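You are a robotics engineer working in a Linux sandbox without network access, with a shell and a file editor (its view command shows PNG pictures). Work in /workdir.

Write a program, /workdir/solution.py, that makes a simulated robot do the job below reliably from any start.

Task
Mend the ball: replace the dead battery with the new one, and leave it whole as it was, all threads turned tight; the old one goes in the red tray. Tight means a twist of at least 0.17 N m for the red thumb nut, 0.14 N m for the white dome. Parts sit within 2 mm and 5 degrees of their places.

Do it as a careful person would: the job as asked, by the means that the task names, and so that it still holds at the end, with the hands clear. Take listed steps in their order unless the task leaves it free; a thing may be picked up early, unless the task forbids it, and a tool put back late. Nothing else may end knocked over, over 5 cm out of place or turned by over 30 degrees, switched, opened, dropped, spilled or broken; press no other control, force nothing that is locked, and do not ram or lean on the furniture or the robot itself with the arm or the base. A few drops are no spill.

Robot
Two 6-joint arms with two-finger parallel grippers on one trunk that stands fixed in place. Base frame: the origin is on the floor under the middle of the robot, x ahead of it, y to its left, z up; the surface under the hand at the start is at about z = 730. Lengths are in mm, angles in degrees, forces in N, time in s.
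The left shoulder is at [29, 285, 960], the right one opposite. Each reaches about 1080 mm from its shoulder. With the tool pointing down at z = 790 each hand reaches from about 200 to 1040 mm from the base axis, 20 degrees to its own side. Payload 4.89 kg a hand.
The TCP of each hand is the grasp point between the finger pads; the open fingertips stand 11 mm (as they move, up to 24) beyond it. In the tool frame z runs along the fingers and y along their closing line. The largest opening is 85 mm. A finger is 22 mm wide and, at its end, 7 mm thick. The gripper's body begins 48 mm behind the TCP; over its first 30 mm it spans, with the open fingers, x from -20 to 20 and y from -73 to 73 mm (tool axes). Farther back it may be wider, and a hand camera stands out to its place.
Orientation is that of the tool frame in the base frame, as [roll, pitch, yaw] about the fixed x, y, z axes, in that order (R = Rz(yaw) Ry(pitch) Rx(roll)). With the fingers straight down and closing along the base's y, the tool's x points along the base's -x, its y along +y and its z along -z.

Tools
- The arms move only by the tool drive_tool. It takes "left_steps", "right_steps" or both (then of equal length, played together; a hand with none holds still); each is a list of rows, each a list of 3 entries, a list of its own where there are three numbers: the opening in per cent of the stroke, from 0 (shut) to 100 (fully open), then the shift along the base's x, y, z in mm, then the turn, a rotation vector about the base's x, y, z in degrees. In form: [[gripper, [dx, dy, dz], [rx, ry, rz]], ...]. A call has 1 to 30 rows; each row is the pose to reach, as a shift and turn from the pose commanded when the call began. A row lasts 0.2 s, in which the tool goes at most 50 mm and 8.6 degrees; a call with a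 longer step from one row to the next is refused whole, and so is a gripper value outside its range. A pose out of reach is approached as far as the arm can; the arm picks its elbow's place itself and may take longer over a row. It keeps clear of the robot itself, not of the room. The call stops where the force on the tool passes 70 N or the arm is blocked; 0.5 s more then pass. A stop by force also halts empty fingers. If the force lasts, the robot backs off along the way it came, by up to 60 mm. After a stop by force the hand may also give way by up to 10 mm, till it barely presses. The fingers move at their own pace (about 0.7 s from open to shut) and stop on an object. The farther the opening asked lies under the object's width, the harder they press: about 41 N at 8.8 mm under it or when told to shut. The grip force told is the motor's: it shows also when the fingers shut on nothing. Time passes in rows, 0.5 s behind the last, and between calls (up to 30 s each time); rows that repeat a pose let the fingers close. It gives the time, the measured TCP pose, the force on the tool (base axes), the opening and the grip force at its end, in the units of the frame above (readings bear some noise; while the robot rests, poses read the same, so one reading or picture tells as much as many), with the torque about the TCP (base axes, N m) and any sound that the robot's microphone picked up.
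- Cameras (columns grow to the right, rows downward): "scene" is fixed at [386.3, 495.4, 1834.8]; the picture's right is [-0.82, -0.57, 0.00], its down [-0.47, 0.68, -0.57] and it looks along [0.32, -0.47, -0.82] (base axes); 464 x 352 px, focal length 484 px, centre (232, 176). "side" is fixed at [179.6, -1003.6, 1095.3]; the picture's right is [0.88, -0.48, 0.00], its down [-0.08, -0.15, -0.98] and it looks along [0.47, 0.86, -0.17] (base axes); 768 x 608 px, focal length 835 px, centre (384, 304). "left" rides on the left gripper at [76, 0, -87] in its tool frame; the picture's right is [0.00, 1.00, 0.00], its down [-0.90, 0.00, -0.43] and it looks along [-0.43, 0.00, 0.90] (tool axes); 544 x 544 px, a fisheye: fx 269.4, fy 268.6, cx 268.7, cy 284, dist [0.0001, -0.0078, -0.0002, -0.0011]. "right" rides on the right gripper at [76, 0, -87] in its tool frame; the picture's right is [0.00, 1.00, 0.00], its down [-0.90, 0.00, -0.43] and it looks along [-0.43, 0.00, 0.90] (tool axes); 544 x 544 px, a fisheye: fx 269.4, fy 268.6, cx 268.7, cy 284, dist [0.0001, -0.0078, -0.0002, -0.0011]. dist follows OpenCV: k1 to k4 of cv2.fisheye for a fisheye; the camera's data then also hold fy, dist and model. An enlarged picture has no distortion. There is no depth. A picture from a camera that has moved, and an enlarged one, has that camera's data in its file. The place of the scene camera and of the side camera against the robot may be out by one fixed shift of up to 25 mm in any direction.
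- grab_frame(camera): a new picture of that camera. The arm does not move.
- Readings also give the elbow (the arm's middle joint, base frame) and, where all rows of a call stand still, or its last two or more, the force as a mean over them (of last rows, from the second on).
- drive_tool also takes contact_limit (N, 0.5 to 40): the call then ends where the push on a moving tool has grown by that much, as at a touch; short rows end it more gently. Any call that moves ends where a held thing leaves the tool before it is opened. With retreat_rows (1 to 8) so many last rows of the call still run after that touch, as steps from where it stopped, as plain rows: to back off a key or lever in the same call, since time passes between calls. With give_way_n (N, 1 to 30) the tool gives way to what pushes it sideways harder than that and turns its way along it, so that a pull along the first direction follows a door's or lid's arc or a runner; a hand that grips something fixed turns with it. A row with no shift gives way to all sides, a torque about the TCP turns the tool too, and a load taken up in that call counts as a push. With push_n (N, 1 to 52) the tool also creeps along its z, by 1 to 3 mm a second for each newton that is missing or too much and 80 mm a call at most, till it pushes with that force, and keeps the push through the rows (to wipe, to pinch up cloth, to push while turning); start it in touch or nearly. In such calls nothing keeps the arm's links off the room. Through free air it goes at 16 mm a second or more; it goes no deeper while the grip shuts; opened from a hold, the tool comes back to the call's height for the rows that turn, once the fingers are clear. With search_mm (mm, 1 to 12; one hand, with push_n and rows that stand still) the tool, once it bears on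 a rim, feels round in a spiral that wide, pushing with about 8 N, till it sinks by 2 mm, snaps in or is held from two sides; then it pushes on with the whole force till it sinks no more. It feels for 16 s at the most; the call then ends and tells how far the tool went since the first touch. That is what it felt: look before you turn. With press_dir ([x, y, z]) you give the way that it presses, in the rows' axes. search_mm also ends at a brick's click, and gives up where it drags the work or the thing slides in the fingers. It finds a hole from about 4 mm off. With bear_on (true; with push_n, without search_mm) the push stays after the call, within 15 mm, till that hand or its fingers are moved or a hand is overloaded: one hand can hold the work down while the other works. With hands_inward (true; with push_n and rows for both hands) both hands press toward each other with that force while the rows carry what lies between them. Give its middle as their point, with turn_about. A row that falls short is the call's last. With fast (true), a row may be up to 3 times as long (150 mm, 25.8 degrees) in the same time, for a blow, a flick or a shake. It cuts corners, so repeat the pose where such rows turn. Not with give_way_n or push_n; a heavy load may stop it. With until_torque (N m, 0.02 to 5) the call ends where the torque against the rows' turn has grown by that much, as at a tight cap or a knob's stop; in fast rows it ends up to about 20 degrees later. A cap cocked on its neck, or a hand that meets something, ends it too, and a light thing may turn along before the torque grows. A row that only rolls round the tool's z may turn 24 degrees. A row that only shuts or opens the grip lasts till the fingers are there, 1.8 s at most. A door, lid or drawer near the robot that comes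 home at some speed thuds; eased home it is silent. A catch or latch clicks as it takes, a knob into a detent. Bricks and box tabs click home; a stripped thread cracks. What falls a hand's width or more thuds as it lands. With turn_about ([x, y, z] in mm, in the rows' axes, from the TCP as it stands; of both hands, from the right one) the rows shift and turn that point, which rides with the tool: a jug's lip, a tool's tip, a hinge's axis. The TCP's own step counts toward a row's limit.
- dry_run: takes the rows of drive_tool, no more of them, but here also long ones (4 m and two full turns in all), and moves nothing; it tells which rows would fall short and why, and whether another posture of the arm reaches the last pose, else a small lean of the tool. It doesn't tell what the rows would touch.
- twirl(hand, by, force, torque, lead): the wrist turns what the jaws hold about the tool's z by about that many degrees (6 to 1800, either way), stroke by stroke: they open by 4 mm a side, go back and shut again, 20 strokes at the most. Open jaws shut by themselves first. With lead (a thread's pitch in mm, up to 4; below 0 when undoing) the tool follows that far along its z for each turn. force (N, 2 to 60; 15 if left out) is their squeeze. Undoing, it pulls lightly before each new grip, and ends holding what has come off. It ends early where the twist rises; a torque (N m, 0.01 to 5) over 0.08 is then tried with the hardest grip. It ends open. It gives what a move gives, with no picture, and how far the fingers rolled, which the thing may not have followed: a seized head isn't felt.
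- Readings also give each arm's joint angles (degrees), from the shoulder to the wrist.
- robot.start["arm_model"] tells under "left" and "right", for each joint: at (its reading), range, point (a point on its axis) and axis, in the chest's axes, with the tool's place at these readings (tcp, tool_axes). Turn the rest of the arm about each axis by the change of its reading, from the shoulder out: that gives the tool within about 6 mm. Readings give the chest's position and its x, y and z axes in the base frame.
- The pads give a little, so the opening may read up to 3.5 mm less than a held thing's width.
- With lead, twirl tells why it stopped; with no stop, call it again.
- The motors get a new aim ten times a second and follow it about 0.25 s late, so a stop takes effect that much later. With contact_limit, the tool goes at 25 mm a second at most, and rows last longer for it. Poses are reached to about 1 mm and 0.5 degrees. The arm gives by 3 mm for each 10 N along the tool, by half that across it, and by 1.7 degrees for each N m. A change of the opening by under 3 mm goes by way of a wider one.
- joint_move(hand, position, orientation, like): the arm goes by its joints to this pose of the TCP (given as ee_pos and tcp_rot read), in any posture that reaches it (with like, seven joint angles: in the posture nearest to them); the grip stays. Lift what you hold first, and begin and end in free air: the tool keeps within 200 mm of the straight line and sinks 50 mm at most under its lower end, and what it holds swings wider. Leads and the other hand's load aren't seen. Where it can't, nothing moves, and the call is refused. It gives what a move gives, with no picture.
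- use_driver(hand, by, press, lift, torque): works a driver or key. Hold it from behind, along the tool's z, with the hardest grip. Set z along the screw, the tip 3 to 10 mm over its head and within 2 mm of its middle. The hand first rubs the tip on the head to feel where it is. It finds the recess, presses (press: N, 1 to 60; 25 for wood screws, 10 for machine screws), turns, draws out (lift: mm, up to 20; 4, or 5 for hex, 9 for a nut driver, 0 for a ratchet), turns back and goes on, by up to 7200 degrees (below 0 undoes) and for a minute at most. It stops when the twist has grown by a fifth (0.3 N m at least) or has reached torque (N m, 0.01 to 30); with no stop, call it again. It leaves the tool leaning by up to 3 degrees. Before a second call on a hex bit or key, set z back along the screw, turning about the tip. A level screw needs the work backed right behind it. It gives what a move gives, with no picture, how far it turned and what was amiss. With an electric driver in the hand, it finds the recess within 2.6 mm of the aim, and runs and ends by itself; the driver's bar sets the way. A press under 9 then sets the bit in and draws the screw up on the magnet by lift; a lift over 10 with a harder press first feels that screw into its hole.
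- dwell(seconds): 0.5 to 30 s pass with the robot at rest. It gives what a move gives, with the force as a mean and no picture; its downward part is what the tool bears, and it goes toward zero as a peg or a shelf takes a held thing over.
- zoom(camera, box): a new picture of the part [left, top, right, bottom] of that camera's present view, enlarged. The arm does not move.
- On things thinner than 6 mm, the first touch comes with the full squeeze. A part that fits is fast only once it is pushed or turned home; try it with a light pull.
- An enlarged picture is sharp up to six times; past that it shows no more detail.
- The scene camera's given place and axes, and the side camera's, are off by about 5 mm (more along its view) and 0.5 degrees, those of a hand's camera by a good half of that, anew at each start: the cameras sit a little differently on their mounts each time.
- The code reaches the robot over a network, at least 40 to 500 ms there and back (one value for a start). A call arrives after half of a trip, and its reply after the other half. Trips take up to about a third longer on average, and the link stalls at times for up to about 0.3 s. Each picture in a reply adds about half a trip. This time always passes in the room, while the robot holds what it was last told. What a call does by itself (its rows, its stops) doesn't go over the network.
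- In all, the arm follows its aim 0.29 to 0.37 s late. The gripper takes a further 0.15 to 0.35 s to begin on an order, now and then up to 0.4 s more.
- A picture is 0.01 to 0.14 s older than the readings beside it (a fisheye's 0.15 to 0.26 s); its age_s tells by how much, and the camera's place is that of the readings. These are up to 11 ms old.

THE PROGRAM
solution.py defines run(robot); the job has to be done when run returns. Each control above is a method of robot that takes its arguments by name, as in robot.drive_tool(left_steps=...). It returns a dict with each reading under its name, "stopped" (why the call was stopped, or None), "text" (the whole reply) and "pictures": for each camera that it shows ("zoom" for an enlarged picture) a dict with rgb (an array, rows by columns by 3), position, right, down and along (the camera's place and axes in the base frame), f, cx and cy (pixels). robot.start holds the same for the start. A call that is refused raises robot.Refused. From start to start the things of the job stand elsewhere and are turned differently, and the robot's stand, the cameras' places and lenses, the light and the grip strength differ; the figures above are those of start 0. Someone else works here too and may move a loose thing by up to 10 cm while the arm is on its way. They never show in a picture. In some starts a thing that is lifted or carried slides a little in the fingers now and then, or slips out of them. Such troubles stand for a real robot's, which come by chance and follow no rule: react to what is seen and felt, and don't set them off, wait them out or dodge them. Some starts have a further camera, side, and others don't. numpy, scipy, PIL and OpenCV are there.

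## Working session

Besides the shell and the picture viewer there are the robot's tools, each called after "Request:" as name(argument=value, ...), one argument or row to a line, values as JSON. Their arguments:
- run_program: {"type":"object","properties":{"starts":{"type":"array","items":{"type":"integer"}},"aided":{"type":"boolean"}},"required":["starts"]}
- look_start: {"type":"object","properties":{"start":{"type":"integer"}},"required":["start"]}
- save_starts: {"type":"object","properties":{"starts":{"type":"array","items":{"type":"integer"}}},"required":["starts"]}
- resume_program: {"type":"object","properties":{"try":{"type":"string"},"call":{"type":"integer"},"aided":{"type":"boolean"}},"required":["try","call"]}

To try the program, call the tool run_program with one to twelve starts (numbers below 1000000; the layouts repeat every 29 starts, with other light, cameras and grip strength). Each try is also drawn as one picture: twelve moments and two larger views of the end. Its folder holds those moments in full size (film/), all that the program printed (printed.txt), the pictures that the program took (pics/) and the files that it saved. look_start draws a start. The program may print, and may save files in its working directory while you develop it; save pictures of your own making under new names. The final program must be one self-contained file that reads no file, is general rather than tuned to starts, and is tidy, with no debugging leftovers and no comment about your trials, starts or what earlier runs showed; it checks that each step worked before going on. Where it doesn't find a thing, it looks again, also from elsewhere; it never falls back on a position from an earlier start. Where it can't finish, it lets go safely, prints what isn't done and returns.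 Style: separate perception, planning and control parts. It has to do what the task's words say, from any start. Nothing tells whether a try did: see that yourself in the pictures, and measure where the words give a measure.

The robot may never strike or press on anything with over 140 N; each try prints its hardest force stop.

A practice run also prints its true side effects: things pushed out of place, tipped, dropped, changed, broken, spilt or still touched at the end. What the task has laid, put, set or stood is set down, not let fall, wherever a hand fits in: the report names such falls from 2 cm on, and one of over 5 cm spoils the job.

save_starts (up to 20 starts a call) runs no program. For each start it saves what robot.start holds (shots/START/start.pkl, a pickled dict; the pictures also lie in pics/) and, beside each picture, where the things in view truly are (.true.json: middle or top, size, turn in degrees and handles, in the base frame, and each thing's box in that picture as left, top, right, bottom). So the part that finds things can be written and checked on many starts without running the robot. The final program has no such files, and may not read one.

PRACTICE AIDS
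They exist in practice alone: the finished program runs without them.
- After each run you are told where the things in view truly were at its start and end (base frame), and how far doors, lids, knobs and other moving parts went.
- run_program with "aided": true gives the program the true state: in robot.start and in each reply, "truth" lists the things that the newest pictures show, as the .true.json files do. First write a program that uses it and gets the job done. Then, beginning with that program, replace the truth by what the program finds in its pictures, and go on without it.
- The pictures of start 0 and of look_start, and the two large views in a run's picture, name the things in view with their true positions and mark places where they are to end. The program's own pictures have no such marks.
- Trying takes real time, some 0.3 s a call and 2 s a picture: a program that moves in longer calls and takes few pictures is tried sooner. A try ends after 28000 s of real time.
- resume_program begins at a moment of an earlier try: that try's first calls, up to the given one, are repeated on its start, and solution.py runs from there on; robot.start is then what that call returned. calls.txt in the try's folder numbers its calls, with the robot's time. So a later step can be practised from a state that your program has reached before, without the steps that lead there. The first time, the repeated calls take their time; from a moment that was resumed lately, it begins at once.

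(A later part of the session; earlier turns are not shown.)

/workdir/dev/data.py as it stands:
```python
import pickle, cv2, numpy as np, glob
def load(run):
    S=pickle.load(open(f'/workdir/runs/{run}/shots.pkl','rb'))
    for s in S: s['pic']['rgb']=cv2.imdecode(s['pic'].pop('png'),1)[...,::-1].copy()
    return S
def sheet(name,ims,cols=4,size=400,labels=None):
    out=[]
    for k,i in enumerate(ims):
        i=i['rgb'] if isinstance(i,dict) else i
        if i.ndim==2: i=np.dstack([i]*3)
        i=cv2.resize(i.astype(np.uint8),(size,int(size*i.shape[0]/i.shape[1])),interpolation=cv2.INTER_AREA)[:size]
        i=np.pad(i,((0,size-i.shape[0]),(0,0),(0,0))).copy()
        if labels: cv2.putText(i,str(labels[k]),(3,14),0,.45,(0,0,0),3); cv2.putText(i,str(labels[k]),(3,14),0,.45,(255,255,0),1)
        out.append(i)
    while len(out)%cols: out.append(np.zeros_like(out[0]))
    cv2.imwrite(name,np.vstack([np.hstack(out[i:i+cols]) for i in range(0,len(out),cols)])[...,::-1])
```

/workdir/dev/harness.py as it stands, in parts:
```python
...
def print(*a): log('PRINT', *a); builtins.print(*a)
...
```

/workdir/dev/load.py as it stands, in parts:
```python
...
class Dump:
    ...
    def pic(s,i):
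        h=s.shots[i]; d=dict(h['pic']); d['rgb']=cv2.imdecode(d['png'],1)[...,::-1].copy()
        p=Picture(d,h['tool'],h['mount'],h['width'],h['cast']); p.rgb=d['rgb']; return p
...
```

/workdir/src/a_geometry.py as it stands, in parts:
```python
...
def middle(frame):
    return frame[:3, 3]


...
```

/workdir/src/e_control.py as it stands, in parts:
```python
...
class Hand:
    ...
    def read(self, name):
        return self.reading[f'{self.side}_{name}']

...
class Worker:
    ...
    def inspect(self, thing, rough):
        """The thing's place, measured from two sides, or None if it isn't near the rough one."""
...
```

```bash
cd /workdir; sed -n 1,420p src/e_control.py
```

```text
# ======================================================================================= control

ATTEMPTS = 12
FOUND, STILL_THERE = 0.55, 0.45         # the least quality of a match
TIGHTER = 0.08                          # N m over the twist asked for
WIGGLES = ((0, 0, 0), (0, 0, 0), (0.9, 0, 0), (-0.9, 0, 0), (0, 0.9, 0), (0, -0.9, 0), (0, 0, 2), (0, 0, -2))


class Mishap(Exception):
    """A step went wrong in a way that another attempt may mend."""


class GiveUp(Exception):
    """The job can't be finished."""


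class Hand:
    """Moves one hand, keeps track of what it holds and takes its camera's pictures."""

    def __init__(self, robot, side):
        self.robot, self.side, self.reading = robot, side, robot.start
        self.arm = Arm(robot.start, side)
        self.stance, self.opening = self.arm.stance(self.tool), WIDE_OPEN      # as commanded
        self.load, self.grip, self.load_width = None, None, 0       # what it holds, and that thing's place in it
        self.lens, self.cast = robot.start['pictures'][side], np.zeros(2)
        axes = Rotation.from_matrix(np.transpose([self.lens[name] for name in ('right', 'down', 'along')]))
        self.mount = np.linalg.inv(self.tool) @ pose(self.lens['position'], axes.as_matrix())

    def read(self, name):
        return self.reading[f'{self.side}_{name}']

    @property
    def tool(self):
        return pose(self.read('ee_pos'), turn('xyz', self.read('tcp_rot')))

    @property
    def width(self):
        return self.read('gripper_width')

    @property
    def load_place(self):
        return self.tool @ self.grip

    def picture(self, data):
        return Picture(data, self.tool, self.mount, self.width, self.cast)

    def look(self):
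        return self.picture(self.robot.grab_frame(camera=self.side)['pictures'][self.side])

    def zoom(self, place, radius):
        view = View(self.lens, self.tool, self.mount, self.width)
        half = np.clip(view.scale(middle(place)) * radius, 45, 250)
        centre = np.clip(view.project(middle(place)), half, view.size - half)
        box = [int(edge) for edge in np.r_[centre - half, centre + half]]
        return self.picture(self.robot.zoom(camera=self.side, box=box)['pictures']['zoom'])

    def follow(self, stances, step, **guard):
        """Drives through stances; True if the touch that it was to feel for ended the move."""
        rows = self.arm.rows([self.stance, *stances], step)
        rows += rows[-1:] * 2
        while rows:
            leg = list(itertools.takewhile(lambda row: np.abs(row - self.stance)[3:].sum() < 150, rows[:30]))
            rows = rows[len(leg):]
            if self.drive(leg, guard):
                return True
        self.stance = 0.8 * self.stance + 0.2 * self.arm.stance(self.tool)
        return False

    def drive(self, leg, guard):
        start, back = self.stance, tool_at(self.stance)[:3, :3].T
        steps = [[min(100, 100 * self.opening / WIDE_OPEN), (row - start)[:3].tolist(),
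                  Rotation.from_matrix(tool_at(row)[:3, :3] @ back).as_rotvec(degrees=True).tolist()] for row in leg]
        self.reading = self.robot.drive_tool(**{f'{self.side}_steps': steps}, **guard)
        stop, self.stance = self.reading['stopped'], leg[-1]
        touched = bool(stop) and 'as much as was asked' in stop
        if touched:
            way = self.stance - start
            self.stance = start + way * ((middle(self.tool) - start[:3]) @ way[:3]) / max(way[:3] @ way[:3], 1e-6)
        elif stop:
            self.stance = self.arm.stance(self.tool)
        if self.load and (self.width < self.load_width - 6 or 'left the tool' in (stop or '')):
            lost, self.load = self.load, None
            raise Mishap(f'the {lost.name} slipped out')
        if stop and not touched:
            raise Mishap(stop)
        return touched

    def move(self, tool, step=10, **guard):
        return self.follow([self.arm.stance(tool)], step, **guard)

    def rise(self, height, step=10, **guard):
        return self.follow([self.stance + np.r_[UP * height, 0, 0, 0]], step, **guard)

    def open_to(self, opening):
        self.opening = min(opening, WIDE_OPEN)
        self.rise(0)

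    def hold(self, thing, grip):
        self.load, self.grip, self.load_width = thing, grip, self.width

    def twirl(self, **options):
        """Turns what is between the fingers till the robot tells of a stop; gives that, or '' if none comes."""
        for _ in range(5):
            self.reading = self.robot.twirl(hand=self.side, **options)
            self.stance = self.arm.stance(self.tool)
            self.opening = 0 if self.read('grip_force') > 5 else self.width
            if self.reading['stopped']:
                break
        return self.reading['stopped'] or ''


class Worker:
    """Finds, takes and puts down things, with either hand."""

    def __init__(self, robot):
        self.hands = [Hand(robot, side) for side in ('left', 'right')]
        self.scene = None
        self.attempt = 0

    # ----- getting about

    def hand_for(self, *places):
        """The hand that works on the ball if it reaches all the places, else the one that reaches them best."""
        def slack(hand):
            return min(hand.arm.slack(middle(place) + 50 * UP) for place in places)

        return self.hands[0] if slack(self.hands[0]) > 0 else max(self.hands, key=slack)

    def travel(self, hand, stance, opening=None):
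        """Takes a hand to a stance, over all that is in the way, once the other hand is out of it."""
        for other in self.hands:
            if other is not hand and gap(other.stance, other.arm.rest) > 10 and stance is not hand.arm.rest:
                self.travel(other, other.arm.rest, WIDE_OPEN)
        body = hand_body(max(hand.width, opening or 0))
        if hand.load:
            body, heights = np.r_[body, apply(hand.grip, hand.load.bulk)], self.scene.obstacles(without=hand.load)
            hand.follow(self.scene.route(hand.stance, stance, body, 12, np.maximum(heights, 25), 12), 12)
            return
        route = self.scene.route(hand.stance, stance, body, 15, self.scene.headroom(), 30)
        if opening is not None and opening != hand.opening:
            hand.follow(route[:1], 20)
            hand.opening = opening
        hand.follow(route, 30)

    # ----- looking

    def find_ball(self):
        for x, y in ((620, 170), (540, 250), (700, 200)):
            pictures = []
            for hand in self.hands:
                hand.follow([np.array([x, y * hand.arm.sense, TABLE_Z + 350, 0, -30, 0])], 35)
                hand.cast = hand.cast + colour_cast(hand.look())
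                pictures.append(hand.look())
            dome = spot_dome(pictures, TABLE_Z + DOME.seat[2])
            if dome is not None:
                break
        else:
            raise GiveUp('the ball is nowhere to be seen')
        self.scene = Scene(raised(dome, -DOME.seat[2]))
        self.scene.places[DOME] = dome
        for hand, picture in zip(self.hands, pictures):
            self.scene.note(picture)
            hand.follow([hand.arm.rest], 35)
        self.hands.sort(key=lambda hand: -hand.arm.slack(middle(dome)))
        return pictures

    def calibrate(self):
        """Finds how each camera sits on its hand, and just where the ball stands, from the dome's knob."""
        for hand in self.hands:
            knob, pictures = raised(self.scene.seat(DOME), 30), []
            for swing, back, height in ((115, 0, 50), (60, -40, 60), (0, 0, 110), (-60, 50, 50), (-115, 0, 50)):
                heading = hand.arm.bearing(middle(knob)) + swing
                self.travel(hand, self.scene.over(hand.arm, middle(knob), heading, back, height), WIDE_OPEN)
                pictures.append(hand.zoom(knob, 40))
                if abs(swing) > 90:
                    self.glance(hand)
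            first = hand is self.hands[0]
            if first:
                self.feel_knob(hand, self.fit_knob(pictures, (10, 10, 3)).place)
            match = self.fit_knob(pictures, (5, 5, 0.1) if first else (0.3, 0.3, 0.1))
            hand.mount = hand.mount @ nudged(np.eye(4), match.mount_change)
            if first:
                self.scene.ball = raised(match.place, -DOME.seat[2])
                self.scene.places[DOME] = match.place

    def fit_knob(self, pictures, spread):
        match = fit(KNOB, pictures, self.scene.seat(DOME), np.r_[spread, 0.01, 0.01, 0.01],
                    reaches=(12, 10, 7, 4, 2, 1.5), calibrate=True)
        if match.quality < STILL_THERE:
            raise GiveUp("the dome's knob can't be made out")
        return match

    def feel_knob(self, hand, dome):
        """Takes the ball's height from a light touch of the shut fingers on the knob."""
        top = DOME.solid[:, 2].max() + fingertip(0)
        self.travel(hand, np.r_[middle(dome) + UP * (top + 10), 0, 0, hand.stance[5]], 0)
        if not hand.rise(-25, 0.8, contact_limit=2.5):
            raise GiveUp("the dome's knob isn't where it was seen")
        self.scene.ball = pose(np.r_[dome[:2, 3], hand.tool[2, 3] - top - DOME.seat[2]])

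    def glance(self, hand):
        if hand.load:
            self.scene.places[hand.load] = hand.load_place
        picture = hand.look()
        self.scene.note(picture)
        return picture

    def inspect(self, thing, rough):
        """The thing's place, measured from two sides, or None if it isn't near the rough one."""
        hand, pictures = self.hand_for(rough), []
        for stance in self.scene.views(hand.arm, thing, rough):
            self.travel(hand, stance, WIDE_OPEN)
            pictures.append(hand.zoom(rough, 1.1 * thing.radius + 18))
        match = measure(self.scene.visible(thing, rough), pictures, rough, self.scene.table_z)
        return match.place if match.quality > FOUND else None

    def lookouts(self):
        """Wide pictures of the table, from ever more places."""
        yield self.glance(max(self.hands, key=lambda hand: gap(hand.stance, hand.arm.rest)))
        for ahead, left, swing in ((0, 0, 0), (-60, 150, 0), (-60, -150, 0), (0, 120, -90), (0, -120, 90),
                                   (-120, 0, 150), (20, 250, 0), (20, -250, 0)):
            target = middle(self.scene.ball) + (ahead, left, 0)
            hand = self.hand_for(pose(target))
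            self.travel(hand, self.scene.over(hand.arm, target, swing, 0, 240), WIDE_OPEN)
            yield self.glance(hand)

    def locate(self, thing):
        """The thing's place: looks where it was last, then all over the table."""
        def candidates():
            if thing in self.scene.places:
                yield self.scene.places[thing]
            for picture in self.lookouts():
                yield from list(filter(self.scene.is_near, sightings(thing, picture, self.scene.ball)))[:2]

        for rough in candidates():
            self.scene.places[thing] = rough
            place = self.inspect(thing, rough)
            if place is not None:
                self.scene.places[thing] = place
                return place
            del self.scene.places[thing]
        raise GiveUp(f'the {thing.name} is nowhere to be seen')

    def confirm(self, hand, thing, place):
        match = fit(self.scene.visible(thing, place), [hand.zoom(place, thing.radius + 18)], place, RESTING)
        if match.quality < STILL_THERE or gap(middle(match.place), middle(place)) > 5:
            raise Mishap(f"the {thing.name} isn't where it was")

    def gauge(self, hand):
        """Measures how the load sits between the fingers."""
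        thing, place = hand.load, hand.load_place
        picture, spread = hand.zoom(place, thing.radius + 15), IN_HAND * (1, 1, 1, 1, thing.lean_shows, 1)
        match = fit(thing, [picture], place, spread, hand.tool[:3, :3])
        if match.quality < STILL_THERE:
            raise Mishap(f'the {thing.name} has shifted in the fingers')
        hand.grip = np.linalg.inv(hand.tool) @ match.place

    # ----- taking and putting down

    def grasp(self, hand, thing, place, goal=None):
        """The tool's pose for taking a thing, such that it suits the thing's goal too, and the width there."""
        width, tools = grasps(thing, place)
        opening, heights = width + thing.grip_slack, self.scene.obstacles(without=thing)
        moves = [np.eye(4)] if goal is None or thing.is_round else [np.eye(4), goal @ np.linalg.inv(place)]
        tool = min(tools, key=lambda tool: sum(self.scene.effort(hand.arm, move @ tool, opening, heights)
                                               for move in moves))
        if hand.arm.slack(middle(tool)) < 0:
            raise GiveUp(f'the {thing.name} is out of reach')
        return tool, width

    def enclose(self, hand, thing, place, tool, width):
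        """Brings the open fingers round a thing, seeing on the way that it is still there."""
        self.travel(hand, hand.arm.stance(tool @ pose(UP * -(thing.grip_depth + 14))), width + thing.grip_slack)
        self.confirm(hand, thing, place)
        if hand.move(tool, 3, contact_limit=6):
            raise Mishap(f'the fingers met something on their way round the {thing.name}')
        self.confirm(hand, thing, place)

    def pick(self, hand, thing, place, tool, width):
        self.enclose(hand, thing, place, tool, width)
        hand.open_to(0)
        if abs(hand.width - width + 1) > 3.5:
            hand.open_to(width + thing.grip_slack)
            raise Mishap(f'the fingers missed the {thing.name}')
        hand.hold(thing, np.linalg.inv(tool) @ place)
        self.lift(hand)

    def lift(self, hand):
        """Draws the load off its place, gently, in case it is caught."""
        if hand.rise(hand.load.entry, 3, contact_limit=12):
            thing = hand.load
            hand.rise(-3)
            self.let_go(hand)
            raise Mishap(f'the {thing.name} is caught')

    def carry(self, hand, goals, height):
        """Holds the load so high over whichever of the goals suits the hand best, and gives that goal."""
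        heights, to_tool = self.scene.obstacles(without=hand.load), np.linalg.inv(hand.grip)
        opening = hand.load_width + hand.load.grip_slack
        goal = min(goals, key=lambda goal: self.scene.effort(hand.arm, goal @ to_tool, opening, heights))
        self.travel(hand, hand.arm.stance(raised(goal, height) @ to_tool))
        return goal

    def lower(self, hand, goal, height):
        """Lowers the load from so high over its goal till it touches; gives how far over the goal that is."""
        self.gauge(hand)
        to_tool = np.linalg.inv(hand.grip)
        hand.move(raised(goal, height) @ to_tool, 4)
        hand.move(raised(goal, -8) @ to_tool, 1.2, contact_limit=4)
        return hand.load_place[2, 3] - goal[2, 3]

    def let_go(self, hand):
        thing, hand.load = hand.load, None
        self.scene.places[thing] = hand.load_place
        hand.open_to(hand.load_width + thing.grip_slack)

    def put_down(self, hand, places):
        if not places:
            raise GiveUp(f'there is no room for the {hand.load.name}')
        self.lower(hand, self.carry(hand, places, 15), 12)
        self.let_go(hand)

    def park(self, hand, arms):
        """Sets the load down on a free part of the table that the arms reach."""
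        self.glance(hand)
        self.put_down(hand, self.scene.parking(hand.load, hand.load_place, arms))

    def recover(self):
        """After a mishap: puts down whatever is still held, by feel alone."""
        for hand in self.hands:
            if hand.load:
                try:
                    self.glance(hand)
                    places = self.scene.parking(hand.load, hand.load_place, [hand.arm])
                    if places:
                        self.carry(hand, places, 35)
                    hand.rise(self.scene.table_z + fingertip(0) + 2 - hand.stance[2], 1.5, contact_limit=4)
                    self.let_go(hand)
                except Mishap as mishap:
                    print(f'While putting down: {mishap}.')

    def set_upright(self, thing, place):
        """Rolls a fallen thing a quarter turn toward upright, or first moves it to where there is room for that."""
        hand, heights = max(self.hands, key=lambda hand: hand.arm.slack(middle(place))), self.scene.obstacles(thing)
        roll = min(quarter_rolls(thing, place), key=lambda roll: self.scene.roll_effort(hand.arm, roll, heights))
        lies_level = np.allclose(place, self.scene.lying_at(thing, place, middle(place)), atol=(0.05, 0.05, 0.05, 1.5))
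        if not lies_level or self.scene.roll_effort(hand.arm, roll, heights) > 5:
            self.pick(hand, thing, place, *self.grasp(hand, thing, place))
            self.glance(hand)
            self.put_down(hand, self.scene.rolling_places(thing, hand.load_place, hand.arm))
            return
        self.pick(hand, thing, place, roll.before, roll.width)
        hand.follow([hand.arm.stance(raised(tool, 24)) for tool in (roll.before, roll.after)], 8)
        hand.move(raised(roll.after, 8), 4)
        hand.move(raised(roll.after, -4), 0.8, contact_limit=3)
        self.let_go(hand)


class Job(Worker):
    """The steps of the job, each tried till it is seen to be done."""

    def __init__(self, robot):
        super().__init__(robot)
        self.tightened = set()
        self.to_do = [(f'take off the {thing.name}', thing, self.is_off, self.take_off) for thing in (DOME, NUT, DECK)]
        self.to_do += [('put the dead battery in the tray', DEAD_BATTERY, self.is_in_tray, self.put_in_tray)]
        self.to_do += [(f'fit the {thing.name}', thing, self.is_fitted, self.put_in)
                       for thing in (NEW_BATTERY, DECK, NUT, DOME)]
        self.to_do += [('see that the dead battery lies in the tray', DEAD_BATTERY, self.is_in_tray, self.put_in_tray)]

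    def mend(self):
        pictures = self.find_ball()
        for thing, picture in itertools.product((TRAY, NEW_BATTERY), pictures):
            for rough in filter(self.scene.is_near, sightings(thing, picture, self.scene.ball)):
                self.scene.places.setdefault(thing, rough)
        self.calibrate()
        for thing in (TRAY, NEW_BATTERY):
            self.locate(thing)
        while self.to_do:
            self.achieve(*self.to_do[0][1:])
            self.to_do.pop(0)

    def achieve(self, thing, is_done, act):
        if thing not in self.scene.places:
            self.scene.places[thing] = self.scene.seat(thing)
        for self.attempt in range(ATTEMPTS + 1):
            try:
                place = self.locate(thing)
                if is_done(thing, place):
                    return
                if self.attempt < ATTEMPTS:
                    act(thing, place)
            except Mishap as mishap:
                print(f'Trying again: {mishap}.')
                self.recover()
        raise GiveUp(f'all attempts with the {thing.name} failed')

    # ----- what is seen to be done

    def is_off(self, thing, place):
        return self.scene.off_axis(place) > BOWL_RADIUS + thing.radius / 2

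    def is_on_thread(self, thing, place):
        height = place[2, 3] - self.scene.seat(thing)[2, 3]
        return bool(thing.pitch) and self.scene.off_axis(place) < 3 and tilt_of(place) < 8 \
            and -2 < height < thing.travel + 2.5

    def is_seated(self, thing, place):
        error = np.linalg.inv(self.scene.seat(thing)) @ place
        return np.linalg.norm(middle(error)) < 2 and tilt_of(error) < 4 and (thing.is_round or abs(yaw_of(error)) < 4)

    def is_fitted(self, thing, place):
        return self.is_seated(thing, place) and (not thing.pitch or thing in self.tightened)

    def is_in_tray(self, thing, place):
        if self.scene.off_axis(place) < BOWL_RADIUS:
            return False
        corners = apply(np.linalg.inv(self.locate(TRAY)) @ place, thing.solid)
```

```bash
cd /workdir; sed -n 421,900p src/e_control.py; cat dev/harness.py
```

```text
        return (np.abs(corners[:, :2]) < TRAY.solid.max(axis=0)[:2]).all() and corners[:, 2].min() < -5

    # ----- the steps

    def take_off(self, thing, place):
        if thing is DECK and self.attempt == 0:
            self.scene.ball = pose(middle(self.scene.ball), turn('z', yaw_of(place)))
        hand = self.hand_for(place)
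        tool, width = self.grasp(hand, thing, place)
        if self.is_on_thread(thing, place):
            self.enclose(hand, thing, place, tool, width)
            stop = hand.twirl(by=-1440, force=30, lead=-thing.pitch)
            if 'come off' not in stop:
                hand.open_to(width + thing.grip_slack)
                raise Mishap(f"the {thing.name} didn't come off its thread")
            hand.hold(thing, np.linalg.inv(tool) @ place)
            self.lift(hand)
        else:
            self.pick(hand, thing, place, tool, width)
        self.park(hand, [hand.arm])

    def fetch(self, thing, place, goal):
        """Picks a thing up with a hand that reaches its goal; if none reaches both, passes it on and gives None."""
        hand = self.hand_for(place, goal)
        direct = min(hand.arm.slack(middle(end) + 50 * UP) for end in (place, goal)) > 0
        hand = hand if direct else self.hand_for(place)
        self.pick(hand, thing, place, *self.grasp(hand, thing, place, goal if direct else None))
        if direct:
            return hand
        self.park(hand, [other.arm for other in self.hands])
        return None

    def put_in_tray(self, thing, place):
        tray = self.scene.places[TRAY]
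        lying = turn('z', yaw_of(tray) - yaw_of(place)) @ levelled(thing, place)[:3, :3]
        goal = resting_on(thing, pose(middle(tray), lying), self.scene.table_z + TRAY_FLOOR)
        hand = self.fetch(thing, place, goal)
        if hand:
            goal = self.carry(hand, spun(goal, (0, 180)), 40)
            self.confirm(hand, TRAY, tray)
            self.lower(hand, goal, 12)
            self.let_go(hand)

    def put_in(self, thing, place):
        if self.is_on_thread(thing, place):
            self.tighten(thing, place)
        elif tilt_of(place) > 45:
            self.set_upright(thing, place)
        else:
            self.insert(thing, place)

    def insert(self, thing, place):
        seat = raised(self.scene.seat(thing), thing.travel)
        hand = self.fetch(thing, place, seat)
        if hand:
            seat = self.carry(hand, spun(seat, ALL_ROUND if thing.is_round else (0,)), thing.entry + 6)
            for x, y, yaw in WIGGLES:
                if self.lower(hand, seat @ pose((x, y, 0), turn('z', yaw)), thing.entry) < 2:
                    self.let_go(hand)
                    return
                hand.move(raised(seat, thing.entry) @ np.linalg.inv(hand.grip), 3)
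            raise Mishap(f"the {thing.name} doesn't go in")

    def tighten(self, thing, place):
        hand = self.hand_for(place)
        place = pose(np.r_[self.scene.ball[:2, 3], place[2, 3]])
        tool, width = self.grasp(hand, thing, place)
        self.enclose(hand, thing, place, tool, width)
        stop = hand.twirl(by=1440, force=20, lead=thing.pitch, torque=thing.tight + TIGHTER)
        hand.open_to(width + thing.grip_slack)
        self.scene.places[thing] = self.scene.seat(thing)
        if 'torque asked for' not in stop:
            raise Mishap(f"the {thing.name} didn't come tight")
        self.tightened.add(thing)

    def finish(self):
        """Lets go of what is held and takes the hands clear."""
        if self.scene:
            self.recover()
            for hand in sorted(self.hands, key=lambda hand: -gap(hand.stance, hand.arm.rest)):
                self.travel(hand, hand.arm.rest, WIDE_OPEN)


def run(robot):
    job = Job(robot)
    for part in (job.mend, job.finish):
        try:
            part()
        except (GiveUp, Mishap, robot.Refused) as trouble:
            print(f'Stopped: {trouble}.')
    print('Not done: ' + ', '.join(step[0] for step in job.to_do) + '.' if job.to_do else 'The ball is mended.')


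# ======================= DEV HARNESS (never part of the final file) =======================
import pickle, builtins, traceback, time as _time
np.set_printoptions(precision=1, suppress=True, linewidth=200)
_LOG = open('log.txt', 'w')
_NAMES = {'white dome': 'white dome', 'red thumb nut': 'red thumb nut', 'deck': 'electronics deck', 'dead battery': 'dead battery', 'new battery': 'new battery', 'red tray': 'red tray', 'knob': 'white dome'}
class _D: truth = {}; shots = []; n = 0; t = 0; tag = ''; job = None; events = []
def log(*a): builtins.print(f'[{_D.n} {_D.t:.0f}s]', *a, file=_LOG, flush=True)
def print(*a): log('PRINT', *a); builtins.print(*a)
class _Spy:
    def __init__(s, robot): s._r = robot; s.start = robot.start; s.Refused = robot.Refused; s._note(robot.start, 'start')
    def _note(s, r, name):
        _D.t = r.get('t', _D.t)
        if r.get('stopped') and 'as much as was asked' not in r['stopped']: log('  STOP', name, r['stopped'][:160])
        if name == 'twirl': log('  twirl', r.get('fingers rolled'))
        extra = [l for l in r['text'].split('\n') if 'heard' in l]
        if extra: log('  ', extra)
        held = [_NAMES[h.load.name] for h in (_D.job.hands if _D.job else []) if h.load]
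        for t in r.get('truth') or []:
            o = _D.truth.get(t['name'])
            if o and t['name'] not in held and name != 'twirl' and 'centre' in t and 'centre' in o and (np.abs(np.subtract(o['centre'], t['centre'])).max() > 3 or abs(o['tilt'] - t['tilt']) > 3):
                log('  MOVED', t['name'], o['centre'], o['yaw'], '->', t['centre'], t['yaw'], t['tilt'])
            _D.truth[t['name']] = t
        return r
    def __getattr__(s, name):
        def call(**kw):
            _D.n += 1
            return s._note(getattr(s._r, name)(**kw), name)
        return call
def _err(thing, place):
    t = _D.truth.get(_NAMES[thing.name])
    if not t: return f'{middle(place)} yaw {yaw_of(place):.1f} tilt {tilt_of(place):.1f}'
    return f"{middle(place)} err {middle(place) - t['centre']} yaw {0 if thing.is_round else wrap(yaw_of(place) - t['yaw']):.1f} tilt {tilt_of(place):.1f}/{t['tilt']}"
def _wrap(owner, name, after=None, before=None):
    f = owner[name] if isinstance(owner, dict) else getattr(owner, name)
    def g(*a, **k):
        old = _D.tag
        if before: _D.tag = before(*a, **k) or old
        try: r = f(*a, **k)
        finally: _D.tag = old
        if after: after(r, *a, **k)
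        return r
    if isinstance(owner, dict): owner[name] = g
    else: setattr(owner, name, g)
def _keep(p, hand, data):
    d = {k: v for k, v in data.items() if k != 'rgb'}; d['png'] = cv2.imencode('.png', data['rgb'][..., ::-1])[1]
    sc = _D.job.scene
    _D.shots.append(dict(tag=_D.tag, side=hand.side, pic=d, call=_D.n, truth={k: v for k, v in _D.truth.items() if k in _NAMES.values() or k == 'ball robot'}, tool=hand.tool, mount=hand.mount.copy(), width=hand.width, cast=hand.cast,
                         ball=sc and sc.ball, places=sc and {k.name: v for k, v in sc.places.items()}, load=hand.load and (hand.load.name, hand.grip)))
    p.index = len(_D.shots) - 1
_fit0 = fit
def _fit(thing, pictures, guess, spread, *a, **k):
    m = _fit0(thing, pictures, guess, spread, *a, **k)
    if _D.tag.split()[0] in ('confirm', 'gauge', 'knob'):
        log('   ', _D.tag, [p.index for p in pictures], 'q %.2f' % m.quality, 'shift', middle(m.place) - middle(guess), _err(thing, m.place), '' if m.mount_change is None else m.mount_change)
        _D.events.append(dict(kind=_D.tag, thing=thing.name, pics=[p.index for p in pictures], guess=guess, place=m.place, q=m.quality))
    return m
fit = _fit
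def _measured(m, thing, pictures, rough, z):
    log('    measure', thing.name, [p.index for p in pictures], 'q %.2f' % m.quality, 'rough off', middle(rough) - middle(m.place), _err(thing, m.place))
    _D.events.append(dict(kind='measure', thing=thing.name, pics=[p.index for p in pictures], guess=rough, place=m.place, q=m.quality))
_wrap(globals(), 'measure', _measured)
_wrap(Hand, 'picture', _keep)
_wrap(Worker, 'inspect', before=lambda s, t, r: 'inspect ' + t.name)
_wrap(Worker, 'confirm', before=lambda s, h, t, r: 'confirm ' + t.name)
_wrap(Worker, 'gauge', before=lambda s, h: 'gauge ' + h.load.name)
_wrap(Worker, 'glance', before=lambda s, h: 'glance')
_wrap(Worker, 'find_ball', before=lambda s: 'survey', after=lambda r, s: log('ball', middle(s.scene.ball), s.hands[0].side, [h.cast * 100 for h in s.hands]))
_wrap(Worker, 'calibrate', before=lambda s: 'calib', after=lambda r, s: log('ball', middle(s.scene.ball)))
_wrap(Worker, 'fit_knob', before=lambda *a: 'knob')
_wrap(Worker, 'lower', after=lambda r, s, h, g, z: log('  lowered %.1f' % r, _err(h.load, h.load_place), 'F', h.read('ft_force'), 'stance', h.stance))
_wrap(Worker, 'pick', after=lambda r, s, h, *a: log('  picked', h.side, h.width, h.stance))
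for _n in ('take_off', 'put_in_tray', 'insert', 'tighten', 'set_upright'):
    if hasattr(Job, _n): _wrap(Job, _n, before=lambda s, t, p, _n=_n: log(_n, t.name, 'attempt', s.attempt))
_wrap(Job, '__init__', after=lambda r, s, robot: setattr(_D, 'job', s))
_run0 = run
def run(robot):
    try: _run0(_Spy(robot))
    except Exception: print(traceback.format_exc())
    finally:
        sc = _D.job.scene
        log('cpu %.0f' % _time.process_time(), 'pictures', len(_D.shots))
        pickle.dump(dict(shots=_D.shots, events=_D.events, scene=sc and dict(bare=sc.bare, ground=sc.ground, surroundings=sc.surroundings)), open('dump.pkl', 'wb'))
```

View /workdir/start0/pics/000_side.png

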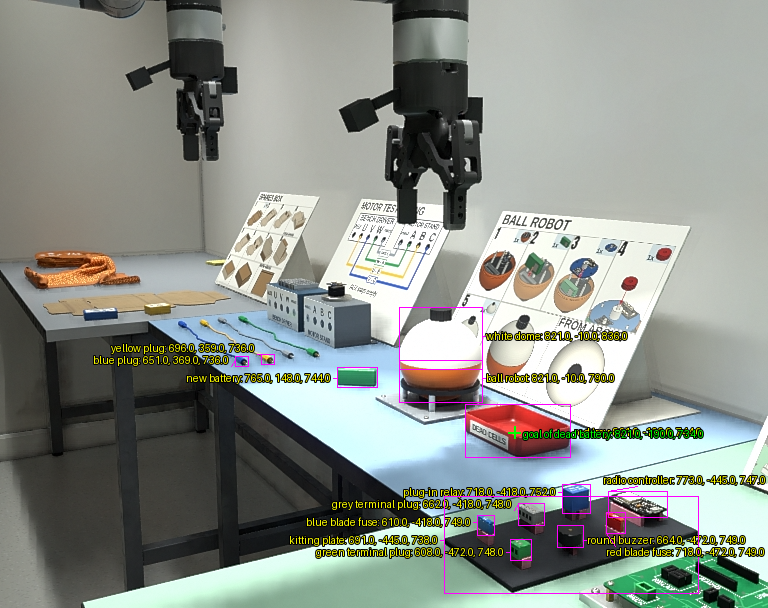

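```bash
cd /workdir; ls runs; ls runs/018*2 | head -30; cat dev/brief.py; cat dev/load.py; python dev/brief.py 018
```

```text
003_start0
004_start0
005_start0
006_start0
007_start0
008_start0
009_start0
010_start0
011_start0
012_start1
012_start4
013_start10
013_start11
013_start12
013_start2
013_start3
013_start5
013_start6
013_start7
013_start8
013_start9
014_start12
014_start15
014_start20
014_start6
014_start7
014_start8
015_start0
016_start1
017_start1
018_start12
018_start15
018_start2
018_start3
018_start5
018_start6
018_start7
018_start8
runs/018_start12:
calls.txt
dump.pkl
film
film.png
log.txt
pics
printed.txt
solution.py

runs/018_start2:
calls.txt
dump.pkl
film
film.png
log.txt
pics
printed.txt
solution.py
"""brief.py runprefix: one-screen summary of each run's log"""
import sys,glob,re
for run in sorted(glob.glob('/workdir/runs/'+sys.argv[1]+'*'),key=lambda r:int(r.split('start')[-1])):
    L=open(run+'/log.txt').read().split('\n'); print('==',run.split('/')[-1],L[0].split(']',1)[1][:34],L[-2])
    for l in L:
        q=re.search(r' q (\d\.\d+)',l); e=re.search(r'err \[([^\]]*)\]',l); lo=re.search(r'lowered (-?\d+\.\d)',l)
        big=e and max(abs(float(v)) for v in e[1].split())>1.7 and 'tray' not in l and 'knob' not in l
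        if 'PRINT' in l or 'MOVED' in l or 'heard' in l or ('STOP' in l and 'twirl' not in l) or 'set_upright' in l or (q and 0.2<float(q[1])<0.66) or (big and (not q or float(q[1])>.2)) or (lo and abs(float(lo[1]))>1.9) or (l and not l.startswith('[')):
            print('  ',re.sub(r' +',' ',l)[:170])
import sys; sys.path.insert(0,'/workdir/dev')
import glob
for _f in sorted(glob.glob('/workdir/src/*.py')): exec(compile(open(_f).read(),_f,'exec'))
from data import load, sheet
np.set_printoptions(precision=2,suppress=True,linewidth=200)
BYNAME={'white dome':DOME,'red thumb nut':NUT,'electronics deck':DECK,'dead battery':DEAD_BATTERY,'new battery':NEW_BATTERY,'red tray':TRAY}
RUNS=['012_start1','012_start4','014_start6','014_start7','014_start8','014_start12','014_start15','014_start20']
def tpose(t): return pose(t['centre'],turn('z',t['yaw']))
def old(run,verbose=False):
    S=load(run); M={}; C={}
    def mk(s):
        side=s['side']; r=s['readings']; d=s['pic']; tool=pose(r[side+'_ee_pos'],turn('xyz',r[side+'_tcp_rot']))
        if side not in M:
            M[side]=np.linalg.inv(tool)@pose(d['position'],Rotation.from_matrix(np.array([d['right'],d['down'],d['along']]).T).as_matrix())
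            C[side]=colour_cast(Picture(d,tool,M[side],85,(0,0)))
        p=Picture(d,tool,M[side],r[side+'_gripper_width'],C[side]); p.rgb=d['rgb']; return p
    for s in S[:2]: mk(s)
    for side in M:
        K=[s for s in S if s['tag']=='calib' and s['side']==side and s['pic'].get('model')!='fisheye']
        if not K: continue
        c=np.array(K[0]['truth']['white dome']['centre'])
        m=fit(KNOB,[mk(s) for s in K],pose(c+[3,-3,0]),np.array([10,10,.2,.01,.01,.01]),reaches=(10,7,4,2,1.5),calibrate=True)
        M[side]=M[side]@nudged(np.eye(4),m.mount_change)
        if verbose: print(run,side,middle(m.place)-c,'q %.2f'%m.quality,m.mount_change,'cast',C[side])
    for s in S: s['mk']=(lambda s=s: mk(s))
    return S
def draw(p,thing,place,im=None):
    im=p.rgb.copy() if im is None else im
    for V,_,face in thing.outlines:
        if face and p.facing(middle(place),face*place[:3,2])<.25: continue
        P,N=outline(p,V,place)
        for b in p.project(apply(place,P)): cv2.circle(im,tuple(int(v) for v in b),2,(0,255,255),-1)
    return im
import pickle
THINGS={t.name:t for t in (DOME,NUT,DECK,DEAD_BATTERY,NEW_BATTERY,TRAY,KNOB)}
TRUE={'deck':'electronics deck','knob':'white dome'}
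class Dump:
    def __init__(s,run):
        s.run=run; d=pickle.load(open(f'/workdir/runs/{run}/dump.pkl','rb')); s.shots,s.events,s.scene=d['shots'],d['events'],d['scene']
    def pic(s,i):
        h=s.shots[i]; d=dict(h['pic']); d['rgb']=cv2.imdecode(d['png'],1)[...,::-1].copy()
        p=Picture(d,h['tool'],h['mount'],h['width'],h['cast']); p.rgb=d['rgb']; return p
    def truth(s,i,name): return s.shots[i]['truth'].get(TRUE.get(name,name))
    def overlay(s,e,place=None): return [draw(s.pic(i),THINGS[e['thing']],e['place'] if place is None else place) for i in e['pics']]
    def event(s,i): return [e for e in s.events if i in e['pics']][-1]
    def grid(s):
        g=s.scene; return np.dstack([g['bare']*255,g['ground']*120,g['surroundings']])[::-1,::-1].astype(np.uint8)
== 018_start2  ball [816. -10. 730.] right [arra [276 1033s] cpu 22 pictures 96
   [131 514s] confirm dead battery [49] q 0.73 shift [3.3 1.5 0.2] [796.6 -8.6 805.1] err [ 0.6 1.4 -1.9] yaw -0.5 tilt 0.1/2 
   [259 956s] confirm white dome [89] q 0.64 shift [-0. 0.2 0.2] [820.9 -9.6 838.9] err [-0.1 0.4 -0.1] yaw 0.0 tilt 0.0/0 
   [276 1033s] PRINT The ball is mended.
== 018_start3  ball [817.2  90.  730. ] left [ar [268 1001s] cpu 22 pictures 96
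   [43 83s] measure red tray [18, 19] q 0.64 rough off [0.9 3.2 0.6] [821.1 -89.9 743.4] err [ 0.1 0.1 -0.6] yaw -179.9 tilt 0.0/0
   [268 1001s] PRINT The ball is mended.
== 018_start5  ball [762.  82. 730.] left [array [267 977s] cpu 23 pictures 97
   [40 79s] MOVED kitting plate [641.0, -345.0, 738.0] -90.0 -> [641.0, -735.0, 738.0] -90.0 0
   [41 81s] MOVED kitting plate [641.0, -735.0, 738.0] -90.0 -> [641.0, -345.0, 738.0] -90.0 0
   [41 81s] MOVED kitting plate [641.0, -345.0, 738.0] -90.0 -> [641.0, -735.0, 738.0] -90.0 0
   [42 81s] MOVED kitting plate [641.0, -735.0, 738.0] -90.0 -> [641.0, -345.0, 738.0] -90.0 0
   [42 81s] MOVED kitting plate [641.0, -345.0, 738.0] -90.0 -> [641.0, -735.0, 738.0] -90.0 0
   [43 86s] MOVED kitting plate [641.0, -735.0, 738.0] -90.0 -> [641.0, -345.0, 738.0] -90.0 0
   [43 86s] MOVED kitting plate [641.0, -345.0, 738.0] -90.0 -> [641.0, -735.0, 738.0] -90.0 0
   [44 86s] MOVED kitting plate [641.0, -735.0, 738.0] -90.0 -> [641.0, -345.0, 738.0] -90.0 0
   [44 86s] MOVED kitting plate [641.0, -345.0, 738.0] -90.0 -> [641.0, -735.0, 738.0] -90.0 0
   [45 91s] MOVED kitting plate [641.0, -735.0, 738.0] -90.0 -> [641.0, -345.0, 738.0] -90.0 0
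   [267 977s] PRINT The ball is mended.
== 018_start6  ball [815.7  42.3 730. ] left [ar [271 1017s] cpu 21 pictures 97
   [54 105s] confirm white dome [25] q 0.65 shift [-0.3 0.1 0.1] [820.8 40.1 835.8] err [-0.2 0.1 -0.2] yaw 0.0 tilt 0.1/0 
   [56 108s] confirm white dome [26] q 0.65 shift [-0.2 0.1 0.3] [821. 40.1 835.9] err [ 0. 0.1 -0.1] yaw 0.0 tilt 0.1/0 
   [251 927s] confirm white dome [90] q 0.63 shift [-0.2 0.1 0.3] [820.8 40.3 839. ] err [-0.2 0.3 0. ] yaw 0.0 tilt 0.0/0 
   [271 1017s] PRINT The ball is mended.
== 018_start7  ball [814. -62. 730.] right [arra [269 1007s] cpu 22 pictures 97
   [269 1007s] PRINT The ball is mended.
== 018_start8  ball [770. -12. 730.] right [arra [268 1002s] cpu 23 pictures 98
   [86 416s] STOP drive_tool stopped in row 5 (right hand): the held thing left the tool; the commanded pose is now the measured one
   [86 416s] PRINT Trying again: the red thumb nut slipped out.
   [249 922s] confirm white dome [90] q 0.65 shift [-0.3 0.3 0.1] [770.7 -9.8 839.2] err [-0.3 0.2 0.2] yaw 0.0 tilt 0.0/0 
   [251 926s] confirm white dome [91] q 0.65 shift [-0.2 0.1 0.1] [770.8 -9.9 839.2] err [-0.2 0.1 0.2] yaw 0.0 tilt 0.0/0 
   [268 1002s] PRINT The ball is mended.
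== 018_start12  ball [808.9  87.7 730. ] left [ar [269 988s] cpu 23 pictures 97
   [127 492s] confirm dead battery [50] q 0.81 shift [3.3 1.4 0.3] [796.6 90.9 805.2] err [ 0.6 0.9 -1.8] yaw -0.3 tilt 0.2/2 
   [269 988s] PRINT The ball is mended.
== 018_start15  ball [864.5  89.6 730. ] left [ar [301 1094s] cpu 23 pictures 104
   [280 1003s] confirm white dome [97] q 0.62 shift [-0.1 0.2 0.3] [870.8 90.4 839. ] err [-0.2 0.4 0. ] yaw 0.0 tilt 0.0/0 
   [301 1094s] PRINT The ball is mended.
```

```bash
cd /workdir; grep -n "dead battery" runs/018_start2/log.txt | head -20; sed -n 125,136p runs/018_start2/calls.txt | cut -c1-400; cat > /tmp/v/a.py <<'E'
exec(open('/workdir/dev/load.py').read())
ims=[]
for run,idx in (('018_start2',(46,47,48,49)),('018_start3',(46,47,48,49))):
    D=Dump(run)
    for i in idx:
        print(run,i,D.shots[i]['tag'],D.shots[i]['width'],middle(D.shots[i]['tool']),D.shots[i]['truth'].get('dead battery'))
        ims.append(D.pic(i).rgb)
import inspect; print(inspect.signature(sheet))
ims=[cv2.resize(i,(450,450)) for i in ims]
cv2.imwrite('/tmp/v/o.png',np.vstack([np.hstack(ims[:4]),np.hstack(ims[4:])])[...,::-1])
E
python /tmp/v/a.py
```

```text
36:[126 504s]     measure dead battery [46, 47] q 0.85 rough off [-0.4 -0.3 -0.2] [793.3 -10.2 804.9] err [ 0.3 -0.2 -0.1] yaw 0.3 tilt 0.1/0
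37:[126 504s] put_in_tray dead battery attempt 0
38:[129 511s]     confirm dead battery [48] q 0.89 shift [ 0.6  0.2 -0. ] [793.9 -10.  804.8] err [-0.1 -0.  -0.2] yaw 0.4 tilt 0.1/0 
39:[131 514s]     confirm dead battery [49] q 0.73 shift [3.3 1.5 0.2] [796.6  -8.6 805.1] err [ 0.6  1.4 -1.9] yaw -0.5 tilt 0.1/2 
42:[136 525s]     gauge dead battery [51] q 0.85 shift [ 0.1 -0.4  0.7] [ 821.6 -190.7  787.8] err [-0.4  0.3 -0.2] yaw -0.2 tilt 0.3/0 
44:[145 546s]     measure dead battery [52, 53] q 0.89 rough off [ 0.  -0.1  0.4] [ 820.8 -189.   747.9] err [-0.2  0.  -0.1] yaw -0.1 tilt 0.2/0
92:[270 1016s]     measure dead battery [92, 93] q 0.87 rough off [-0.1  0.   0.5] [ 820.9 -189.   747.4] err [-0.1 -0.  -0.6] yaw -0.1 tilt 0.2/0
125 504.0 s drive_tool
126 504.1 s zoom
127 506.2 s drive_tool
128 510.7 s drive_tool
129 510.8 s zoom
130 513.9 s drive_tool
131 513.9 s zoom
132 515.8 s drive_tool
133 518.1 s drive_tool
134 524.7 s drive_tool
135 524.7 s zoom
136 524.9 s zoom
018_start2 46 inspect dead battery 85.3 [794.9 -36.1 901.4] {'name': 'dead battery', 'centre': [793.0, -10.0, 805.0], 'size': [63.0, 16.0, 28.0], 'yaw': -89.0, 'tilt': 0, 'foot_top_z': [791.0, 819.0]}
018_start2 47 inspect dead battery 85.3 [767.5 -11.7 873.4] {'name': 'dead battery', 'centre': [793.0, -10.0, 805.0], 'size': [63.0, 16.0, 28.0], 'yaw': -89.0, 'tilt': 0, 'foot_top_z': [791.0, 819.0]}
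018_start2 48 confirm dead battery 26.2 [793.2 -10.3 858.1] {'name': 'dead battery', 'centre': [794.0, -10.0, 805.0], 'size': [63.0, 16.0, 28.0], 'yaw': -89.0, 'tilt': 0, 'foot_top_z': [791.0, 819.0]}
018_start2 49 confirm dead battery 26.2 [793.2  -9.7 831. ] {'name': 'dead battery', 'centre': [796.0, -10.0, 807.0], 'size': [63.0, 16.0, 28.0], 'yaw': -89.0, 'tilt': 2, 'foot_top_z': [792.0, 821.0]}
018_start3 46 inspect dead battery 85.1 [791.8 114.  901.4] {'name': 'dead battery', 'centre': [793.0, 90.0, 805.0], 'size': [63.0, 16.0, 28.0], 'yaw': -88.0, 'tilt': 0, 'foot_top_z': [791.0, 819.0]}
018_start3 47 inspect dead battery 85.1 [768.2  88.4 873.1] {'name': 'dead battery', 'centre': [793.0, 90.0, 805.0], 'size': [63.0, 16.0, 28.0], 'yaw': -88.0, 'tilt': 0, 'foot_top_z': [791.0, 819.0]}
018_start3 48 confirm dead battery 26.2 [793.9  90.  858.6] {'name': 'dead battery', 'centre': [794.0, 90.0, 805.0], 'size': [63.0, 16.0, 28.0], 'yaw': -88.0, 'tilt': 1, 'foot_top_z': [791.0, 819.0]}
018_start3 49 confirm dead battery 26.2 [792.5  90.3 832. ] {'name': 'dead battery', 'centre': [796.0, 90.0, 806.0], 'size': [63.0, 16.0, 28.0], 'yaw': -89.0, 'tilt': 2, 'foot_top_z': [792.0, 821.0]}
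(name, ims, cols=4, size=400, labels=None)
```

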